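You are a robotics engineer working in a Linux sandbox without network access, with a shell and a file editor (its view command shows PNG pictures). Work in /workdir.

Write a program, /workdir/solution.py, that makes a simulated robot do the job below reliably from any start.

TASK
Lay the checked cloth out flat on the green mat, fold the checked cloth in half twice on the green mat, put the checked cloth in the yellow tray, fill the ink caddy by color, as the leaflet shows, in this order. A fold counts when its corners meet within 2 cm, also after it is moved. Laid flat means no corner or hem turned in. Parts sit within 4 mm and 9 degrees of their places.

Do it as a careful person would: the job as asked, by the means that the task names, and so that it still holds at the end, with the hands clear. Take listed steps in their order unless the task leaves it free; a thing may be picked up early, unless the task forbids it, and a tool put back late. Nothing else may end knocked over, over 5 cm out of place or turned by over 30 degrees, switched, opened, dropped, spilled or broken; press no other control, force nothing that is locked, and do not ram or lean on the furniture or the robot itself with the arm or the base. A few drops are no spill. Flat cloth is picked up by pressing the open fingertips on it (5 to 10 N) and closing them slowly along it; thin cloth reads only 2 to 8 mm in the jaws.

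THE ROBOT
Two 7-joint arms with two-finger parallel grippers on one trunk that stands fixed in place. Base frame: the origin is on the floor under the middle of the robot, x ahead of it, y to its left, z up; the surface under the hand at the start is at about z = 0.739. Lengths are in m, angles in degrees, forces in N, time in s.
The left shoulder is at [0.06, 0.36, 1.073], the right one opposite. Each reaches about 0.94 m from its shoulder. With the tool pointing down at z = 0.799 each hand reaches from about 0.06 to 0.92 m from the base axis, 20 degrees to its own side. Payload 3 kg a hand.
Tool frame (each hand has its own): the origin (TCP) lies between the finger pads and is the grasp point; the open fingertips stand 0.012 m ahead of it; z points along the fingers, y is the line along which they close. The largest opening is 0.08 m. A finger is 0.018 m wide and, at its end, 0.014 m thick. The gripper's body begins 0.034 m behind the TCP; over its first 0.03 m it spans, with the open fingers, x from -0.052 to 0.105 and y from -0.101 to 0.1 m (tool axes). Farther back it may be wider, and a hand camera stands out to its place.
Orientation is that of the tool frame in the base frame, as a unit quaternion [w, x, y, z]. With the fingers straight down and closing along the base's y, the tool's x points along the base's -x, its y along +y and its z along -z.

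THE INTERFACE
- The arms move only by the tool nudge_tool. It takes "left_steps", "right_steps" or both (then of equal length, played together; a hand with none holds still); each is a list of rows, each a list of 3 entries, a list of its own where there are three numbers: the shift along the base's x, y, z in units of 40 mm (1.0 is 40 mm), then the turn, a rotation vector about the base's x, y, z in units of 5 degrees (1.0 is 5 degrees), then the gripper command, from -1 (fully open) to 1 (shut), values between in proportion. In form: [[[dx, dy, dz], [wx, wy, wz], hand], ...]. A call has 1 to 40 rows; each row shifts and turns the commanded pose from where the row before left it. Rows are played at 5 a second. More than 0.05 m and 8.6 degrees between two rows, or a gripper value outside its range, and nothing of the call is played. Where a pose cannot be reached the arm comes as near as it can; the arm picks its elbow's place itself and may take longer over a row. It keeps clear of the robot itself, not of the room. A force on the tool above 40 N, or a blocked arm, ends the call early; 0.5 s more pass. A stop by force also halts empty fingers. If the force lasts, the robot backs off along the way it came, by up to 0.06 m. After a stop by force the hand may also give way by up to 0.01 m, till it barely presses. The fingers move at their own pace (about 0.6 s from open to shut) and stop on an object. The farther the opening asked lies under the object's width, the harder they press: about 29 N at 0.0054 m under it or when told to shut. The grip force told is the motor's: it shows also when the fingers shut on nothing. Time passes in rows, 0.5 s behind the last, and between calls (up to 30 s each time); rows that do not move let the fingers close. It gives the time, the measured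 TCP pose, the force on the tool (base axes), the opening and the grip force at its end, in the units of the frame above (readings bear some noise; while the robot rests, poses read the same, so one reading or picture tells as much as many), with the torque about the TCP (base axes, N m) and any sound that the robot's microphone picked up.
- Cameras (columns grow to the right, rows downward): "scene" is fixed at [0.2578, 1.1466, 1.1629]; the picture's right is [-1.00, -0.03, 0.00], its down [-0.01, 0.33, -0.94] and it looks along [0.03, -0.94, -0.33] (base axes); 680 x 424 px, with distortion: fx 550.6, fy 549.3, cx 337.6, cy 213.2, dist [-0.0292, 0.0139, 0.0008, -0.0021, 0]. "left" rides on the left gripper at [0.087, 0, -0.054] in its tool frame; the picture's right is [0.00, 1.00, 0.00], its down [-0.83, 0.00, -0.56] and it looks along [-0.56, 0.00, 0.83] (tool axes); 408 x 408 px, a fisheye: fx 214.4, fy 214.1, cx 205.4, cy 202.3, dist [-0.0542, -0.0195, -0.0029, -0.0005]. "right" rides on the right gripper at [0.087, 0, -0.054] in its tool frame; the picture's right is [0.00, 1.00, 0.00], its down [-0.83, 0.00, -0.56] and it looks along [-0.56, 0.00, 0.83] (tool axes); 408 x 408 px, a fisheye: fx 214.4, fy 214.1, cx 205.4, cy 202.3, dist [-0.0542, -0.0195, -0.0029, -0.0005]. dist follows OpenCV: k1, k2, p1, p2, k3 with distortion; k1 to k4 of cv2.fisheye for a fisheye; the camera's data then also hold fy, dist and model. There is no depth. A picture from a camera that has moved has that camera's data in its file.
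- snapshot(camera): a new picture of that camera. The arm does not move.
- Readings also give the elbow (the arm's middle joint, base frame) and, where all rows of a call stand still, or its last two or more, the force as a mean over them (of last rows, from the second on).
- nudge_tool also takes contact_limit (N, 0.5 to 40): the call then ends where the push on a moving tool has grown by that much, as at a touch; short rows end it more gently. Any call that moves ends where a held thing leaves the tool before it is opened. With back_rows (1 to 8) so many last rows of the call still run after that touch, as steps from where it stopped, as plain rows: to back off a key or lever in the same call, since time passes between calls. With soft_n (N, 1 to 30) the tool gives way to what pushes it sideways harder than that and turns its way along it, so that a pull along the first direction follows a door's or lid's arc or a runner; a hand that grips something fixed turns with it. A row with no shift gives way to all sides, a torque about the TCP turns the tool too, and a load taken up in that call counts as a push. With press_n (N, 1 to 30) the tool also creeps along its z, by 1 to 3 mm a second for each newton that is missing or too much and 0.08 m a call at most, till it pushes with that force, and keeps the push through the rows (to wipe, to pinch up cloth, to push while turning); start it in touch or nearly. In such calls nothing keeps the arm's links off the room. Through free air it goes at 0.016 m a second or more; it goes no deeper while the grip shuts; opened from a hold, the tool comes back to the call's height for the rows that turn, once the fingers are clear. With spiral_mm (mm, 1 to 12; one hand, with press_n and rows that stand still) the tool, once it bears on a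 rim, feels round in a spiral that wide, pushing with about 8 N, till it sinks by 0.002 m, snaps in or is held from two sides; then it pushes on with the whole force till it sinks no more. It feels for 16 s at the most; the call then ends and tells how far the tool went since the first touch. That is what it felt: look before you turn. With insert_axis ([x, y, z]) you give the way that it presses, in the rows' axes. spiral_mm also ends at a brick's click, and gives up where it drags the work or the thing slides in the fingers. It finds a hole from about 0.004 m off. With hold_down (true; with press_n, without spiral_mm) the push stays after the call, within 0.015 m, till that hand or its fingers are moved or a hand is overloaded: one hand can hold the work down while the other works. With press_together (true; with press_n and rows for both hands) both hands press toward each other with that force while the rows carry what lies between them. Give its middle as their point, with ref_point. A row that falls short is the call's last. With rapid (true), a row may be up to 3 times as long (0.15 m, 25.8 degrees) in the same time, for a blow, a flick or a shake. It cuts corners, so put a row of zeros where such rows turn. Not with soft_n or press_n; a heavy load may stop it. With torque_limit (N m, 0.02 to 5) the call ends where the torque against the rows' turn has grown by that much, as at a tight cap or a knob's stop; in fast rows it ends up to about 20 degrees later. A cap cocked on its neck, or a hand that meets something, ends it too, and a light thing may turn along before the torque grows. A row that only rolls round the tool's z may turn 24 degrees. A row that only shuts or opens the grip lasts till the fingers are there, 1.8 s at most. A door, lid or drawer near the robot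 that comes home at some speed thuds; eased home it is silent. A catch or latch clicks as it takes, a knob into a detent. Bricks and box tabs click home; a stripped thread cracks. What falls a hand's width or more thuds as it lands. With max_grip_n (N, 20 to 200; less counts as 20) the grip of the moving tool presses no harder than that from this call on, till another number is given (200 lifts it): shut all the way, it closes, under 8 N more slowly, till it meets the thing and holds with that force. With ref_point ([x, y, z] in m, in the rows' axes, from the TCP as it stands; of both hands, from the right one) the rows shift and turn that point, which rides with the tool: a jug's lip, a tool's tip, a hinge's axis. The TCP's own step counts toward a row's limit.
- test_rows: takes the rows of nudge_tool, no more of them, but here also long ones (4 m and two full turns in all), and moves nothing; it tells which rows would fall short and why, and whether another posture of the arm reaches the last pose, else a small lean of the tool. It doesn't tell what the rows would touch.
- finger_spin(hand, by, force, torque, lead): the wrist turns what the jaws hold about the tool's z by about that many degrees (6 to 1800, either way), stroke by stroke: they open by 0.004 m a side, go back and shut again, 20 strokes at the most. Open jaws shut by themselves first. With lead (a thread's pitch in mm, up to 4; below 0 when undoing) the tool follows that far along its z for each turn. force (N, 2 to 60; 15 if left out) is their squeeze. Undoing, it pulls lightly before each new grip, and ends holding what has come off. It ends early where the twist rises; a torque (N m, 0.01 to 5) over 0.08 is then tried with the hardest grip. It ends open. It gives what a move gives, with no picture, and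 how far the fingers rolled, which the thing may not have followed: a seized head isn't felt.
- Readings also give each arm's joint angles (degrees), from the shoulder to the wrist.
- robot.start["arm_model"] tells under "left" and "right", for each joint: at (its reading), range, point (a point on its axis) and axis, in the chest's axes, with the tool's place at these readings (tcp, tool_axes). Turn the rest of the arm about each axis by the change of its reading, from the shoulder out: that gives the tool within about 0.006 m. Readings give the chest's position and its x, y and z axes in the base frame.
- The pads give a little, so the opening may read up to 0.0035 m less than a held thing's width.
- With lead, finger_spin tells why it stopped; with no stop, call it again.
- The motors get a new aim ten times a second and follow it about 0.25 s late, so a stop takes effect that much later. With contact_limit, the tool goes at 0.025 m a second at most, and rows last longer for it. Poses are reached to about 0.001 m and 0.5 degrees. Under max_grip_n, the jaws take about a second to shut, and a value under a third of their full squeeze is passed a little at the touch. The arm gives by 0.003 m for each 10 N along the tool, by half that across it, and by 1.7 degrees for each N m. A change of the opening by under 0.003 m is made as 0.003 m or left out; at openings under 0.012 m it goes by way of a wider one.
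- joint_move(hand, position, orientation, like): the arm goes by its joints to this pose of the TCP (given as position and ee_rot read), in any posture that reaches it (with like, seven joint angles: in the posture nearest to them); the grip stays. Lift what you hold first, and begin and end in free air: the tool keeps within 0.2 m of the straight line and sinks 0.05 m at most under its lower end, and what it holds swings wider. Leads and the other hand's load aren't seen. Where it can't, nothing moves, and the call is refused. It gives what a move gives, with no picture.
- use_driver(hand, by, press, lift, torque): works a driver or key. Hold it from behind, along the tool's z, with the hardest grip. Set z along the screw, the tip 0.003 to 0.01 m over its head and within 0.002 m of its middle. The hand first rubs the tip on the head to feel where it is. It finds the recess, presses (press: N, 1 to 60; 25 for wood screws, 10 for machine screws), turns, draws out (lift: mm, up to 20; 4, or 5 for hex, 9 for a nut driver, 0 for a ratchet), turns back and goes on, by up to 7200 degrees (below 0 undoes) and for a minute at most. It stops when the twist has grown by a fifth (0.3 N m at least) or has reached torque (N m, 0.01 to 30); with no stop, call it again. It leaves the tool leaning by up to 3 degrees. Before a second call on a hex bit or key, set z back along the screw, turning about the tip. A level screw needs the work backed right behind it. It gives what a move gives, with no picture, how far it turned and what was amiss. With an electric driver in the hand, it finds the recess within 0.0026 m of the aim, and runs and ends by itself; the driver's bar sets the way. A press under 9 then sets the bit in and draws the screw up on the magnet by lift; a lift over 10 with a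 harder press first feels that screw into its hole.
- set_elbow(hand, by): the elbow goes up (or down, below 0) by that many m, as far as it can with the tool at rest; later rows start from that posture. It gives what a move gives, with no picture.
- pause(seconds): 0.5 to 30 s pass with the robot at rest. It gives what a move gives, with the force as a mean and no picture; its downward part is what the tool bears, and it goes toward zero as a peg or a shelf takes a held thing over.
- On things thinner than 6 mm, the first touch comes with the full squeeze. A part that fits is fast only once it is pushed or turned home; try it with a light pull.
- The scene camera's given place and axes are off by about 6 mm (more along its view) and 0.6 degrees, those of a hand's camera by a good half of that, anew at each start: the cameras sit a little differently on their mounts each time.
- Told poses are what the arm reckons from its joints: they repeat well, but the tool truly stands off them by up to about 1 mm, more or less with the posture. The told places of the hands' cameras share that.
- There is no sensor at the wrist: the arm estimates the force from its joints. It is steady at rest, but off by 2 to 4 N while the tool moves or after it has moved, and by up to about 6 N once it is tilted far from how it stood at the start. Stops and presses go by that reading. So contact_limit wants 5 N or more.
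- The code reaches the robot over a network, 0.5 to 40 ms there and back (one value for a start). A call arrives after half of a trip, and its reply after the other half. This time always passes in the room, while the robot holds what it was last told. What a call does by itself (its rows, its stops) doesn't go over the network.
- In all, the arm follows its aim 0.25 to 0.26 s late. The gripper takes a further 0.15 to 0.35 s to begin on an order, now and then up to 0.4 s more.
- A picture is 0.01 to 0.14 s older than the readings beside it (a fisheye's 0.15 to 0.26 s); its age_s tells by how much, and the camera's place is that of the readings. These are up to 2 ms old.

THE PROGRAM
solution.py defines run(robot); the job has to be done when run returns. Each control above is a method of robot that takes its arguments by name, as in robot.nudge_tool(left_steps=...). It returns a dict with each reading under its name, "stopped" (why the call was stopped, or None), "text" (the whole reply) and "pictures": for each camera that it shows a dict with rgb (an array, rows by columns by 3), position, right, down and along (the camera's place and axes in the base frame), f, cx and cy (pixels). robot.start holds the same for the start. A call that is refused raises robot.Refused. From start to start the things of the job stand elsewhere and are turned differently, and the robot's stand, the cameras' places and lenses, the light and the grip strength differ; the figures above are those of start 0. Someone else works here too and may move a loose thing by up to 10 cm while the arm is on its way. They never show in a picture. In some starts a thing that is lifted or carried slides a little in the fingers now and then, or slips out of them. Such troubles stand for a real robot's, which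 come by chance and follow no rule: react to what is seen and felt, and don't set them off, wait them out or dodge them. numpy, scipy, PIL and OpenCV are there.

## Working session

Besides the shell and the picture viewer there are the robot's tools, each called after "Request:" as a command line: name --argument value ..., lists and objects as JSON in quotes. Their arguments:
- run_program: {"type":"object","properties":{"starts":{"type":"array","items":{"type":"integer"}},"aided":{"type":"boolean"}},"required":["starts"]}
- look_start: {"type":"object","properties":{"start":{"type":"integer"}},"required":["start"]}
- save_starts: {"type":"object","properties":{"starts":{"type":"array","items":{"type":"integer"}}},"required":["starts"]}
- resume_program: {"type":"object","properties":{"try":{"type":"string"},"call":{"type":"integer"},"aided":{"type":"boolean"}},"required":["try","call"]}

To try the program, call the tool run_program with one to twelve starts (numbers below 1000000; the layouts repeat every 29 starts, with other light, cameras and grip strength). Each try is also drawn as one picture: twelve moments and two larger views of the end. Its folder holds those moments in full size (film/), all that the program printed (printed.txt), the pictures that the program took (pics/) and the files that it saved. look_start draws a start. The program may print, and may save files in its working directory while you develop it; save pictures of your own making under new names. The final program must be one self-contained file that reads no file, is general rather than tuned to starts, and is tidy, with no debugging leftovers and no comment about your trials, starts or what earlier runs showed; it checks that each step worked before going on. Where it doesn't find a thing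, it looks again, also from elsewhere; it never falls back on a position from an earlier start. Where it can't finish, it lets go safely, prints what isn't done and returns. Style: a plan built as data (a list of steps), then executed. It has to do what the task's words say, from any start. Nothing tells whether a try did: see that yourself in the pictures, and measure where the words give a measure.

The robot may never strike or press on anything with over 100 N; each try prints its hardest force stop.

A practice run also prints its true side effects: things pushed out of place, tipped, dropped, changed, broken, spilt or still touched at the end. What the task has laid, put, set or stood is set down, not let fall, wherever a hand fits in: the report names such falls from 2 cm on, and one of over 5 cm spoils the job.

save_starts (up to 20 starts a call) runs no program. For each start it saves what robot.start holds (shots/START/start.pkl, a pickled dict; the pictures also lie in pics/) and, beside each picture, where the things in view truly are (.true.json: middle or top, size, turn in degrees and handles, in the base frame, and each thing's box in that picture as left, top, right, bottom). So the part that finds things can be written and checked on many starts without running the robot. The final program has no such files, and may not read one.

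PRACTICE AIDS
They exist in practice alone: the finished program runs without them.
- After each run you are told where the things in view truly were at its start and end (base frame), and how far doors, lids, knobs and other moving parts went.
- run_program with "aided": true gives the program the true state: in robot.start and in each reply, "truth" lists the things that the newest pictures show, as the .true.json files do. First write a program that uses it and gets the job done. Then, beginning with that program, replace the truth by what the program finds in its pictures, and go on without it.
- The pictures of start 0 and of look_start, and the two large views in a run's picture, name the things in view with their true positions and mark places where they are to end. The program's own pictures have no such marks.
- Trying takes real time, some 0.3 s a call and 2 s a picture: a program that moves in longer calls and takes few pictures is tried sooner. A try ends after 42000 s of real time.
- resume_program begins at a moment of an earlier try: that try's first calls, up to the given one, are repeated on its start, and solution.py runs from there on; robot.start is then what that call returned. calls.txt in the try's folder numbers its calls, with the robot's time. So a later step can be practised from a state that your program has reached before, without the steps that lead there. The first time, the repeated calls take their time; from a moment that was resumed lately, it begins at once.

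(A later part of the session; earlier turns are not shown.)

```bash
cd /workdir; for s in 224 229 230 231 232 233 234 235; do echo == $s; grep -e DROP -e ">> Tr" runs/122_start$s/log.txt | grep -v "as it should be" | uniq -c | cut -c6-120; done; grep -v "seated\|caddy \[" runs/122_start235/log.txt | cut -c1-140 | sed -n 12,50p
```

```text
== 224
 1 DROP c76 #26 blue refill 0.88 [19,-58,52] 0
 1 DROP c188 #74 blue refill 1.00 [50,-66,33] 90
 1 DROP c322 #124 yellow refill 1.00 [57,-1,32] 95
 1 DROP c464 #182 yellow refill 0.58 [-84,131,13] 90
 1 DROP c573 #223 yellow refill 1.00 [-154,321,13] 90
 1 DROP c683 #264 yellow refill 0.81 [3,56,43] 0
== 229
 1 DROP c104 #35 yellow refill 0.66 [-150,25,12] 90
 1 >> Trouble: the yellow refill is no longer where it was
 1 DROP c613 #245 yellow refill 0.94 [42,28,53] 0
 1 DROP c747 #299 yellow refill 0.73 [147,251,11] 90
 3 >> Trouble: the yellow refill is not to be seen
== 230
 1 DROP c65 #23 pink refill 0.81 [19,105,12] 90
 3 >> Trouble: the fingers find no way to the pink refill
== 231
 1 DROP c116 #40 pink refill 0.74 [-5,23,53] 0
 1 DROP c225 #79 yellow refill 0.89 [29,-1,53] 0
 1 >> Trouble: the yellow refill is not to be seen
 1 DROP c367 #135 yellow refill 1.00 [-11,27,34] 90
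 1 DROP c449 #164 yellow refill 0.74 [-32,109,31] 0
 1 >> Trouble: the blue dauber is no longer where it was
 1 DROP c540 #197 blue dauber 0.61 [-168,-68,14] 95
 1 DROP c646 #228 yellow dauber 1.00 [-63,-54,32] 111
 3 >> Trouble: the fingers met something beside the yellow dauber
== 232
 1 DROP c107 #32 yellow dauber 0.71 [-153,72,14] 95
 1 DROP c220 #71 yellow dauber 0.69 [-93,97,14] 95
 1 DROP c301 #100 yellow dauber 0.81 [-15,33,49] 0
 1 DROP c400 #138 yellow dauber 0.64 [-24,137,16] 96
 1 DROP c532 #182 pink dauber 0.88 [-34,32,49] 0
 1 DROP c670 #230 blue cube 0.99 [-56,-48,34] 0
== 233
 1 DROP c75 #29 blue refill 0.86 [8,-67,52] 0
 1 DROP c210 #86 blue refill 0.76 [-18,26,52] 0
 1 DROP c345 #143 blue refill 0.96 [60,-69,33] 88
 3 >> Trouble: the fingers find no way to the blue refill
== 234
 1 DROP c79 #26 yellow refill 0.65 [33,29,34] 90
 1 DROP c217 #78 blue refill 0.80 [-43,155,14] 90
 1 DROP c373 #131 pink dauber 0.77 [-44,21,49] 0
 1 DROP c530 #184 yellow cube 0.88 [-67,-5,33] 0
 1 DROP c633 #215 yellow cube 1.00 [-76,16,33] 0
== 235
 1 DROP c64 #23 yellow refill 0.50 [-117,-35,11] 90
 1 DROP c112 #43 blue refill 0.52 [-24,21,52] 0
 1 DROP c220 #84 pink refill 1.00 [35,49,52] 0
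 1 DROP c315 #120 pink refill 0.88 [13,108,30] 0
 1 DROP c491 #173 yellow dauber 0.99 [22,-8,32] 78
 1 >> Trouble: the yellow refill is no longer where it was
 1 DROP c1268 #472 blue refill 1.00 [24,13,33] 90
 1 >> Trouble: the blue refill is no longer where it was
259 c167 #69 parts [1,1,0] [2,1,0] tilt 92/90 [2,1,0] [1,1,0] [1,1,0] [1,1,0] [0,1,1] [1,1,1] [0,1,1]
267 c169 #70 blue refill True [2,0,0] 0.38 0.65 yaw -7 lean 0
    set down
298 c195 #79 parts [1,1,0] [2,1,0] tilt 92/90 [1,2,0] [1,0,0] [0,1,0] [0,1,0] [0,1,1] [1,0,1] [0,1,1]
308 c197 #80 blue refill True [1,1,0] 0.35 0.71 yaw -6 lean -0
328 c210 #83 pink refill True [1,1,0] 0.80 0.63 yaw 53 lean 0
DROP c220 #84 pink refill 1.00 [35,49,52] 0
>> Trouble: the pink refill is not in the fingers as it should be
399 c269 #106 parts [2,2,0] [2,1,0] tilt 92/90 [1,0,0] [0,1,0] [0,1,0] [0,1,1] [1,0,1] [0,1,1]
403 c271 #107 pink refill True [3,0,0] 0.19 0.55 yaw -6 lean -0
    set down
442 c304 #118 parts [1,2,0] [2,0,0] tilt 90/90 [1,1,0] [0,0,0] [0,1,0] [0,1,1] [1,0,1] [0,1,1]
452 c306 #119 pink refill True [1,0,0] 0.62 0.69 yaw -7 lean 0
DROP c315 #120 pink refill 0.88 [13,108,30] 0
>> Trouble: the pink refill is not in the fingers as it should be
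499 c350 #135 parts [0,0,2] [2,0,0] tilt 90/90 [1,1,0] [0,0,0] [0,1,0] [0,1,1] [1,0,1] [0,1,1]
512 c352 #136 pink refill True [1,0,2] 0.80 0.48 yaw 83 lean -0
533 c366 #139 pink dauber True [1,0,0] 0.89 0.63 yaw -7 lean 0
    set down
573 c400 #150 parts [2,1,0] tilt 92/90 [1,1,0] [0,1,0] [0,1,0] [0,0,1] [1,1,1] [0,1,1]
588 c402 #151 yellow refill True [3,1,1] tilt 88/90 0.82 0.66 yaw 174 lean 14
    set down
632 c435 #162 parts [0,1,0] [0,1,0] [0,1,0] [0,1,0] [0,0,1] [1,0,1] [1,1,1]
643 c437 #163 yellow refill True [1,0,0] 0.77 0.75 yaw -6 lean -0
665 c451 #166 pink dauber True [0,1,0] 0.66 0.67 yaw -6 lean 0
   !! 684.6 fill.move.insert the right tool went since the first touch: [0.0002, 0.0049, -0.0091] | stopped in row 3 (right hand): it sank 
690 c466 #169 blue dauber True [1,1,0] 0.60 0.80 yaw -8 lean 0
   !! 706.1 fill.move.insert the right tool went since the first touch: [0.0001, -0.0012, -0.0089] | stopped in row 3 (right hand): it sank
711 c481 #172 yellow dauber True [0,0,0] 0.85 0.71 yaw -8 lean 0
DROP c491 #173 yellow dauber 0.99 [22,-8,32] 78
>> Trouble: the yellow dauber is not in the fingers as it should be
812 c554 #201 parts [0,0,-2] tilt 84/78 [1,1,1] [1,0,1] [1,1,1]
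819 c556 #202 yellow refill False [0,1,0] -0.38 0.50 yaw 22 lean 0
>> Trouble: the yellow refill is no longer where it was
932 c616 #229 parts [0,0,0] [1,1,4] tilt 68/78 [1,1,1] [2,1,1] [1,0,1]
938 c618 #230 pink refill True [1,1,0] 0.31 0.48 yaw -8 lean -0
    set down
1058 c684 #256 parts [0,1,0] [0,0,0] [0,1,-1] tilt 82/78 [0,1,1] [1,1,1] [0,0,1]
1061 c686 #257 yellow refill True [1,1,0] -0.22 0.52 yaw 22 lean -0
```

```bash
cd /workdir && f() { grep -v "seated.*True\|caddy \[\|parts\|first touch" runs/122_start$1/log.txt | cut -c1-90 | awk '{if($1=="set")printf " SD"; else printf "\n%s",$0}'; }; f 229 | sed -n 5,22p; echo; f 235 | sed -n 24,90p | cut -d' ' -f2,4,5,6,8,9,12- | tr '\n' '|' | cut -c1-2600; echo; f 231 | tail -9; grep "take.touch_down" runs/122_start231/moves.txt | tail -1 | cut -c1-200; grep -n "LEAFLET_SLOPE =" src/*
```

```text
102 c68 #28 blue refill True [1,-1,-1] 0.37 0.71 yaw -39 lean -7
119 c81 #31 pink refill True [1,-1,-1] 0.84 0.63 yaw 6 lean -0
137 c94 #34 yellow refill True [2,0,-1] 0.57 0.68 yaw 6 lean 0
   !! 143.3 lift.move.glide stopped in row 5 (right hand): the held thing left the tool; t
DROP c104 #35 yellow refill 0.66 [-150,25,12] 90
>> Trouble: the yellow refill is not in the fingers as it should be
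192 c145 #53 blue dauber True [1,0,-1] 0.65 0.72 yaw 6 lean 0 SD
240 c182 #65 yellow dauber True [1,0,-1] 0.85 0.63 yaw -9 lean -0 SD
    seated pink dauber False [0,1] 0.13 cad 0.47
473 c262 #98 yellow refill True [0,0,-1] tilt 90/90 0.86 0.70 yaw 46 lean -14 SD
540 c305 #114 yellow refill False [-76,-43,-1] tilt 92/90 -0.51 0.11 yaw -146 lean -40
>> Trouble: the yellow refill is no longer where it was
705 c376 #147 yellow refill True [-4,-1,2] tilt 84/90 0.84 0.70 yaw 18 lean 21
   !! 718.8 travel.move.glide stopped in row 30 (right hand): the held thing left the tool SD
    seated pink dauber False [-1,1] 0.12 cad 0.46
943 c453 #180 yellow refill True [0,-1,-1] tilt 90/90 0.88 0.78 yaw 76 lean 14 SD
1120 c523 #210 yellow refill True [1,1,-1] 0.82 0.63 yaw 6 lean -0
   !! 1126.3 lift.move.glide stopped in row 5 (right hand): the held thing left the tool; 

c437 yellow refill True 0.77 0.75 lean -0|c451 pink dauber True 0.66 0.67 lean 0|c466 blue dauber True 0.60 0.80 lean 0|c481 yellow dauber True 0.85 0.71 lean 0|c491 yellow dauber 0.99 78|Trouble: yellow dauber is in the it should be|  seated yellow False [1,-1] 0.47|c556 yellow refill False -0.38 0.50 lean 0|Trouble: yellow refill is longer where|  seated yellow False [1,0] 0.44|c618 pink refill True 0.31 0.48 lean -0 SD|c686 yellow refill True -0.22 0.52 lean -0 SD|  seated yellow False [1,0] 0.45|c758 blue dauber True 0.39 0.51 lean -0 SD|  seated yellow False [1,0] 0.47|c833 blue refill True 0.15 0.55 lean -0 SD|  seated yellow False [1,-1] 0.46|c909 yellow dauber True tilt 84/78 yaw -32 lean -7 SD|c949 yellow dauber True tilt 96/95 yaw -158 lean -0 SD|c988 yellow dauber True tilt 96/95 yaw -158 lean 7 SD|c1027 yellow dauber True tilt 94/95 yaw 24 lean -14 SD|c1061 yellow dauber True tilt 92/95 yaw 82 lean -22 SD|c1096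 yellow dauber True tilt 94/95 yaw -160 lean 0 SD|c1134 yellow dauber True tilt 96/95 yaw -160 lean -0 SD|c1168 yellow dauber True tilt 96/95 yaw -158 lean 0 SD|c1206 yellow dauber True tilt 96/95 yaw -158 lean 7 SD|c1244 pink refill True 0.58 0.69 lean -0|c1258 blue refill True 0.44 0.69 lean 0|c1268 blue refill 1.00 90|Trouble: blue refill is in the it should be|c1309 yellow dauber True tilt 91/95 yaw 18 lean 21 SD|c1347 blue refill True tilt 92/90 yaw -78 lean -14 SD|c1387 blue refill True tilt 88/90 yaw 12 lean -14 SD|c1426 blue refill True tilt 88/90 yaw 12 lean -14 SD|c1465 blue refill True tilt 88/90 yaw 12 lean -14 SD|c1503 blue refill True tilt 86/90 yaw 12 lean -14 SD|c1542 blue refill True tilt 90/90 yaw 12 lean -14 SD|c1582 blue refill True tilt 90/90 yaw 12 lean -14 SD|c1621 blue refill True tilt 88/90 yaw 12 lean -14 SD|c1659 blue refill True tilt 87/90 yaw 12 lean -14 SD|c1697 blue refill True tilt 90/90 yaw 12 lean -14 SD|c1735 blue refill True tilt 88/90 yaw 12 lean -14 SD|c1773 blue refill True tilt 90/90 yaw 12 lean -14 SD|c1812 blue refill True tilt 90/90 yaw 12 lean -14 SD|c1851 blue refill True tilt 88/90 yaw 12 lean -14 SD|c1890 blue refill True tilt 90/90 yaw 12 lean -14 SD|c1930 blue refill True tilt 88/90 yaw 12 lean -14 SD|c1968 blue refill True tilt 90/90 yaw 12 lean -14 SD|c2044 blue refill True tilt 90/90 yaw 12 lean -14 SD|c2082 blue refill True tilt 90/90 yaw 12 lean -14 SD|c2120 blue refill True tilt 86/90 yaw 12 lean -14 SD|c2158 blue refill True tilt 90/90 yaw 12 lean -14 SD|c2196 blue refill True tilt 88/90 yaw 12 lean -14 SD|c2236 blue refill True tilt 88/90 yaw 12 lean -14 SD|c2275 blue refill True 

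950 c711 #257 yellow dauber True [0,1,-1] tilt 111/111 0.83 0.70 yaw -28 lean 7
>> Trouble: the fingers met something beside the yellow dauber
    seated yellow dauber False [0,-1] 0.20 cad 0.47
1051 c776 #285 yellow dauber True [0,1,-1] tilt 111/111 0.83 0.71 yaw -28 lean 7
>> Trouble: the fingers met something beside the yellow dauber
1112 c823 #305 yellow dauber True [1,2,-1] tilt 111/111 0.83 0.71 yaw -28 lean 6
>> Trouble: the fingers met something beside the yellow dauber
>> Done: take the hands clear
>> Not done: fill the ink caddy by colour1116.7 1317 move.take.touch_down.glide {'contact_limit': 7.0} ('right', 12, array([ 0.7343, -0.384 ,  0.7715]), array([ 0.7352, -0.3837,  0.7745]), '0.2', 0.0304, 0.1, [1.1, -1.0, 1.1], [14.4, 46.2, -
src/40_table.py:39:LEAFLET_SLOPE = 1.7
```

```bash
cd /workdir && wc -l src/* && cat src/66_steps.py
```

```text
    34 src/00_head.py
   172 src/10_geometry.py
    76 src/20_camera.py
   140 src/30_arms.py
   261 src/40_table.py
   119 src/50_sight.py
   171 src/60_cloth.py
   100 src/63_heap.py
   264 src/66_steps.py
   305 src/70_parts.py
   429 src/80_caddy.py
    58 src/90_plan.py
  2129 total


class Cloth:
    """The steps of the job that concern the cloth."""
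    SPOTS = ((-0.07, 0.34), (-0.05, 0.0), (-0.07, 0.55), (-0.07, -0.25))
    TRAY_SPOTS = ((0.15, 0.34), (0.05, 0.42), (0.22, 0.48), (0.1, 0.2))

    def __init__(self, table):
        self.table, self.arms, self.fingers = table, table.arms, Fingers(table)
        self.middle = self.folded = self.tray = None
        self.laundry_edge = -np.inf

    def look(self, spots, height=0.22, thickness=0.002, hand=None):
        hand = hand or self.table.nearer_hand(np.mean(spots, 0))
        return Sight(self.table, [self.table.look_at(hand, xy, height, self.table.mat.yaw) for xy in spots], thickness)

    def find(self):
        """Looks for the loose cloth where it should be or is likely to be, until it is seen from right above."""
        mat = self.table.mat
        for spot in ([] if self.middle is None else [self.middle]) + list(mat.world(self.SPOTS)):
            with suppress(Trouble):
                for _ in range(3):
                    sight = self.look([spot + 0.02 * mat.axes[0]], 0.3)
                    self.middle = sight.middle
                    if np.linalg.norm(sight.middle - spot) < 0.07:
                        return sight
                    spot = sight.middle
        raise Trouble("the cloth is not to be seen")

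    def look_at_mat(self):
        return self.look(self.table.mat.world(HOME + [[-0.04, 0.0], [0.06, 0.0]]), 0.27)

    def lies_on_mat(self, sight, size, slack):
        """Whether the cloth lies on the mat as a full rectangle of about that size."""
        return (np.abs(np.sort(sight.rect.size) - size).max() < slack and sight.corner_gaps().max() < slack + 0.005
                and self.table.mat.inset(sight.outline).min() > 0)

    def is_flat(self):
        return self.lies_on_mat(self.look_at_mat(), CLOTH_SIDE, 0.01)

    def is_halved(self):
        return self.lies_on_mat(self.look_at_folded(), [CLOTH_SIDE / 2, CLOTH_SIDE - 0.005], 0.01)

    def is_quartered(self):
        return self.lies_on_mat(self.look_at_folded(), CLOTH_SIDE / 2, 0.014)

    def is_stowed(self):
        self.find_tray()
        sight = self.look([self.tray.centre], 0.22, 0.008)
        return self.tray.inset(sight.outline).min() > -0.01 and sight.rect.size.max() < CLOTH_SIDE / 2 + 0.03

    def look_at_folded(self):
        """Finds the folded cloth anew. Its frame runs along the first fold and has that on its left."""
        spots = [[-0.1, 0.0], [0.1, 0.0]] if self.folded.size[0] > 0.2 else [[0.0, 0.0]]
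        sight = self.look(self.folded.world(spots), 0.22, 0.005)
        self.folded = sight.rect.seen_along(self.folded.yaw)
        return sight

    def push_over_step(self, sight):
        """Pushes the spread cloth's leading hem onto the mat. The hem climbs the mat's edge only if it meets it aslant."""
        table, mat = self.table, self.table.mat
        near, far = sight.corners()[2:]
        hem = Rect(far, sight.rect.size, angle_of(far - near))
        yaw = hem.yaw if mat.inset(far) > 0.003 else mat.yaw + 14
        frames = [hem, Rect(far, hem.size, yaw), Rect(far - mat.axes[1] * (0.028 - mat.inset(far)), hem.size, yaw)]
        short_of_mat = max(0.043 + 0.18 * np.sin(np.radians(yaw - mat.yaw)), 0.08)
        spots = [frame.world([-0.13, short_of_mat]) for frame in frames]
        hand, rs = table.stance(spots, [hem.yaw + 90])
        table.make_room(hand, spots[-1])
        self.fingers.slide({hand: [on_tips(xy, table.z, turn(UP, frame.yaw - hem.yaw) * r)
                                   for xy, frame, r in zip(spots, frames, rs)]}, 0.07, squeeze=0.005)

    def draw_onto_mat(self, sight):
        """Slides the spread cloth by its leading corner past the tray and onto the mat, as far as one hand reaches."""
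        table, mat, hem = self.table, self.table.mat, sight.far_hem()
        inward = np.array([-0.016, 0.007])
        start = mat.local(sight.corners()[3] + inward @ hem.axes)
        goal = HOME + inward + np.array([0.5, -0.5]) * CLOTH_SIDE - [0.06, 0.0]
        bend = np.array([min(start[0], goal[0] - 0.05), min(start[1], goal[1] + 0.03)])
        spots = mat.world([*np.linspace(start, bend, 4), goal])
        skews = max(wrap(hem.yaw - mat.yaw), 0) * np.array([1.0, 0.7, 0.4, 0.1, 0.1])
        for count in range(len(spots), 1, -1):
            hand, rs = table.stance(spots[:count], [mat.yaw + 90])
            if all(r.apply(UP)[2] < -0.98 for r in rs):
                break
        table.make_room(hand, min(spots[:count], key=lambda xy: SIDE[hand] * xy[1]))
        self.fingers.slide({hand: [on_tips(xy, table.mat_z, turn(UP, skew) * r) for xy, skew, r in zip(spots, skews, rs)]})
        self.middle = spots[count - 1] + np.array([-0.12, 0.15]) @ mat.axes

    def square_up(self, sight):
        """Draws the spread cloth taut and to its place on the mat by its two far corners."""
        table, mat, hem = self.table, self.table.mat, sight.far_hem()
        ways = {}
        for hand, corner in zip(HANDS, sight.corners()[[0, 3]]):
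            inward = np.array([-0.025, -0.03 * SIDE[hand]])
            start = corner + inward @ hem.axes
            goal = mat.world(HOME + inward + np.array([1, SIDE[hand]]) * (CLOTH_SIDE / 2 + 0.002))
            _, (r, _) = table.stance([goal, start], [mat.yaw - SIDE[hand] * yaw for yaw in (35, 60, 90)], [hand])
            ways[hand] = [on_tips(start, table.mat_z, turn(UP, hem.yaw - mat.yaw) * r), on_tips(goal, table.mat_z, r)]
        table.travel({hand: way[0].shifted([0, 0.05 * SIDE[hand], 0.12]) for hand, way in ways.items()})
        self.fingers.slide(ways)

    def pull_taut(self, diagonal):
        """Slides two opposite corners of the spread cloth apart."""
        table, sight, ways = self.table, self.look_at_mat(), {}
        corners = sight.corners()[diagonal]
        for hand, corner in zip(HANDS, corners):
            outward = unit(corner - corners.mean(0))
            spots = [corner + 0.018 * sight.inward(corner), corners.mean(0) + outward * (CLOTH_SIDE / np.sqrt(2) - 0.014)]
            r = table.leaning(hand, spots, angle_of(-outward))
            ways[hand] = [on_tips(xy, table.mat_z, r) for xy in spots]
        table.travel({hand: way[0].shifted([0, 0.02 * SIDE[hand], 0.12]) for hand, way in ways.items()})
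        self.fingers.slide(ways, 0.004)

    def check_free(self, sight):
        """Raises Trouble where the laundry that the cloth leant on has come along with it."""
        if len(sight.at_laundry):
            edge = self.table.mat.local(sight.at_laundry)[:, 1].max()
            self.laundry_edge = max(edge, self.laundry_edge)
            if edge < self.laundry_edge - 0.05:
                raise Trouble("the cloth is caught in the laundry")

    def lay_flat(self):
        mat = self.table.mat
        for _ in range(6):
            sight = self.find()
            self.check_free(sight)
            corner = sight.corners()[3]
            if sight.area < 0.5 * CLOTH_SIDE ** 2:
                self.middle = mat.world(HOME)
                Spreader(self.fingers).spread(sight)
            elif mat.inset(corner) < 0.012:
                self.push_over_step(sight)
            elif mat.local(corner)[1] > HOME[1] - CLOTH_SIDE / 2 + 0.02:
                self.draw_onto_mat(sight)
            else:
                if not self.is_flat():
                    self.pull_taut([0, 2])
                    self.pull_taut([1, 3])
                return self.square_up(self.look_at_mat())
        raise Trouble("the cloth does not come onto the mat")

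    def fold_once(self):
        """Lifts the cloth by its middle line, so that the halves hang together, and lays it down trailing."""
        table, fingers, mat = self.table, self.fingers, self.table.mat
        piece = self.look_at_mat().rect
        lane = Rect(mat.world(HOME + [np.clip(0.565 - mat.centre[0], -0.015, 0.065), 0.0]), MAT_SIZE, mat.yaw)
        self.folded = Rect(lane.world([-0.03, 0.0]), np.array([1.0, 0.5]) * CLOTH_SIDE, lane.yaw + 90)
        aside = {hand: 0.086 * SIDE[hand] for hand in HANDS}
        upright = {hand: table.leaning(hand, lane.world([[x, aside[hand]] for x in (-0.1, 0.1)]),
                                       lane.yaw - 90 * SIDE[hand], 10.0) for hand in HANDS}

        def pose(hand, frame, along, height):
            return on_tips(frame.world([along, aside[hand]]), table.mat_z + height,
                           turn(UP, frame.yaw - lane.yaw) * upright[hand])

        table.travel({hand: pose(hand, piece, 0, 0.13).shifted([0, 0.06 * SIDE[hand], 0]) for hand in HANDS}, PLEAT_WIDTH)
        grips = {hand: pose(hand, piece, Sight(table, [self.arms.picture(hand)]).halfway(piece, aside[hand]), 0)
                 for hand in HANDS}
        fingers.hover(grips, PLEAT_WIDTH)
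        fingers.pinch(grips, PLEAT_WIDTH)
        fingers.draw({hand: pose(hand, piece, 0.02, 0.08) for hand in HANDS})
        fingers.draw({hand: pose(hand, lane, 0.11, 0.16) for hand in HANDS})
        fingers.carry({hand: [pose(hand, lane, along, np.interp(along, [-0.08, 0.04, 0.12], [0.008, 0.115, 0.138]))
                              for along in np.linspace(0.1, -0.1, 23)] for hand in HANDS})
        fingers.let_go(HANDS, -lane.axes[0])
        fingers.pat(lane.world([[-0.108, y] for y in np.linspace(0.12, -0.12, 4)]), lane.yaw, 2)

    def choose_hold(self, goals):
        """The easiest way to take an end at the table's edge: the hold, the lane to take it in and the tilt at its goals.

        Goals gives, for a hold and the end's frame, the poses to be reached under each tilt, the best tilt first.
        """
        table, options = self.table, []
        for hand, yaw, lean, lane in product(HANDS, (90, -90), (0, -12), np.linspace(-0.09, 0.09, 7)):
            hold, end = Hold(hand, yaw, lean), table.mat.shifted([table.edge - OVERHANG, lane])
            takes = [hold.pose(end, 0.0, table.z + height, 30, FULL_OPENING) for height in (-0.03, 0.1)]
            for rank, (tilt, poses) in enumerate(goals(hold, end).items()):
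                reserve = self.arms.reserve(hand, *takes, *poses)
                strain = (200 * max(0.015 - reserve, 0) - 3 * min(reserve, 0.04) + 0.5 * rank - 0.04 * lean
                          + 2 * abs(lane) + abs(self.arms.twist(hand, takes[0])) / 2000
                          + (yaw > 0 and lane < -0.06))
                options.append((strain, hold, lane, tilt))
        return min(options, key=lambda option: option[0])[1:]

    def over_edge(self, sight, end, overhang, lane, yaws):
        """Slides the cloth so that a frame on its end stands out over the table's edge; gives that frame as it then is."""
        table = self.table
        outline, middle, swing = end.local(sight.outline), end.local(sight.middle), self.folded.yaw - end.yaw
        goal = table.mat.shifted([table.edge - overhang, lane])
        for force in (5, 7, 9):
            self.fingers.turn_about(end.shifted(middle), goal.shifted(middle), yaws, force)
            self.folded = Rect(goal.world(middle), self.folded.size, goal.yaw + swing)
            sight = self.look([goal.world(middle + [0.02, 0.0])], 0.24, 0.004)
            end = sight.follow(goal.shifted(middle), goal.world(outline[outline[:, 0] > 0.05])).shifted(-middle)
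            if abs(goal.local(end.centre)[0]) < 0.005 and abs(wrap(end.yaw - goal.yaw)) < 5:
                return end
        raise Trouble("the cloth does not slide to the table's edge")

    def fold_again(self):
        """Turns the strip's right end to the table's edge, takes it there and lays it on the other end."""
        table, fingers, aside = self.table, self.fingers, -0.005
        z = table.mat_z + RELEASE_HEIGHT
        hold, lane, tilt = self.choose_hold(lambda hold, end: {
            tilt: [hold.pose(end, CLOTH_SIDE + 0.02, z, tilt, 0.04)] for tilt in (-34, -26, -18, -10, -2)})
        sight = self.look_at_folded()
        hind, length = sight.extent(self.folded, aside)[0], np.ptp(sight.extent(self.folded, -0.055))
        end = self.over_edge(sight, self.folded.shifted([hind, aside]), OVERHANG, lane, (90, -90))
        fingers.take_overhang(hold, end, OVERHANG + 0.001, 2)
        hand, goal = hold.hand, end.shifted([length, 0.0] - HEM)
        start, laid = self.arms.pose(hand), hold.pose(goal, 0.0, z, tilt)
        fingers.carry({hand: [start.towards(laid, share).raised(0.09 * np.sin(np.pi * share))
                              for share in np.sin(np.linspace(0.1, np.pi / 2, 28)) ** 2]})
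        self.arms.play({hand: [(hold.pose(goal, opening, z, tilt, opening), opening)
                               for opening in np.linspace(0.012, 0.06, 11).repeat(2)]})
        self.arms.lift([hand], 0.05)
        self.folded = Rect(end.world([0.75 * CLOTH_SIDE, -aside]), np.full(2, CLOTH_SIDE / 2), end.yaw)

    def find_tray(self):
        """Looks for the tray where it was last or is likely to be, and then once more from right above it."""
        table = self.table
        for spot in ([self.tray.centre] if self.tray else []) + list(table.mat.world(self.TRAY_SPOTS)):
            hand = table.nearer_hand(spot)
            tray = tray_in(table, table.look_at(hand, spot, 0.24 if self.tray else 0.3, table.mat.yaw))
            if tray and (not self.tray or np.linalg.norm(tray.centre - spot) > 0.02):
                tray = tray_in(table, table.look_at(hand, tray.centre, 0.22, table.mat.yaw))
            if tray:
                self.tray = tray.seen_along(table.mat.yaw)
                return
        raise Trouble("the tray is not to be seen")

    def into_tray(self, hold):
        """The way along the tray's diagonal on which the hanging packet comes to lie in it."""
        diagonal = Rect(self.tray.centre, self.tray.size, self.tray.yaw + 45)
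        return [hold.pose(diagonal, along, self.table.z + TRAY_FLOOR + np.interp(along, *TRAY_WAY.T),
                          np.interp(along, [-0.06, -0.02], [20, 40]))
                for along in np.linspace(TRAY_WAY[-1, 0], TRAY_WAY[0, 0], 18)]

    def stow(self):
        """Turns the packet's loose corners to the table's edge, takes them there and lays the packet trailing into the tray."""
        table, fingers, arms = self.table, self.fingers, self.arms
        floor = table.z + TRAY_FLOOR
        self.find_tray()
        hold, lane, tilt = self.choose_hold(lambda hold, end: {20: self.into_tray(hold)[::17]})
        sight = self.look_at_folded()
        corner = Rect(self.folded.corners()[3], self.folded.size, self.folded.yaw + 135)
        end = self.over_edge(sight, corner, CORNER_OVERHANG, lane, (90, -90, 0, 180))
        fingers.take_overhang(hold, end, CORNER_OVERHANG + 0.006, 4)
        hand = hold.hand
        for along, height in ((0.03, 0.07), (0.06, 0.14), (0.13, 0.22)):
            fingers.draw({hand: hold.pose(end, along, floor + height, 40)})
        for _ in range(3):
            fingers.draw({hand: self.into_tray(hold)[0].raised(0.06)})
            tray = tray_in(table, arms.picture(hand))
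            if not tray or np.linalg.norm(tray.centre - self.tray.centre) < 0.015:
                break
            self.tray = tray.seen_along(self.tray.yaw)
        fingers.draw({hand: self.into_tray(hold)[0]})
        fingers.carry({hand: self.into_tray(hold)})
        diagonal = Rect(self.tray.centre, self.tray.size, self.tray.yaw + 45)
        arms.play({hand: [(hold.pose(diagonal, TRAY_WAY[0, 0] - 0.7 * opening, floor + 0.012 + 0.3 * opening, tilt, opening), opening)
                          for opening in np.linspace(0.012, 0.036, 6)]})
        arms.lift([hand], 0.05)
```

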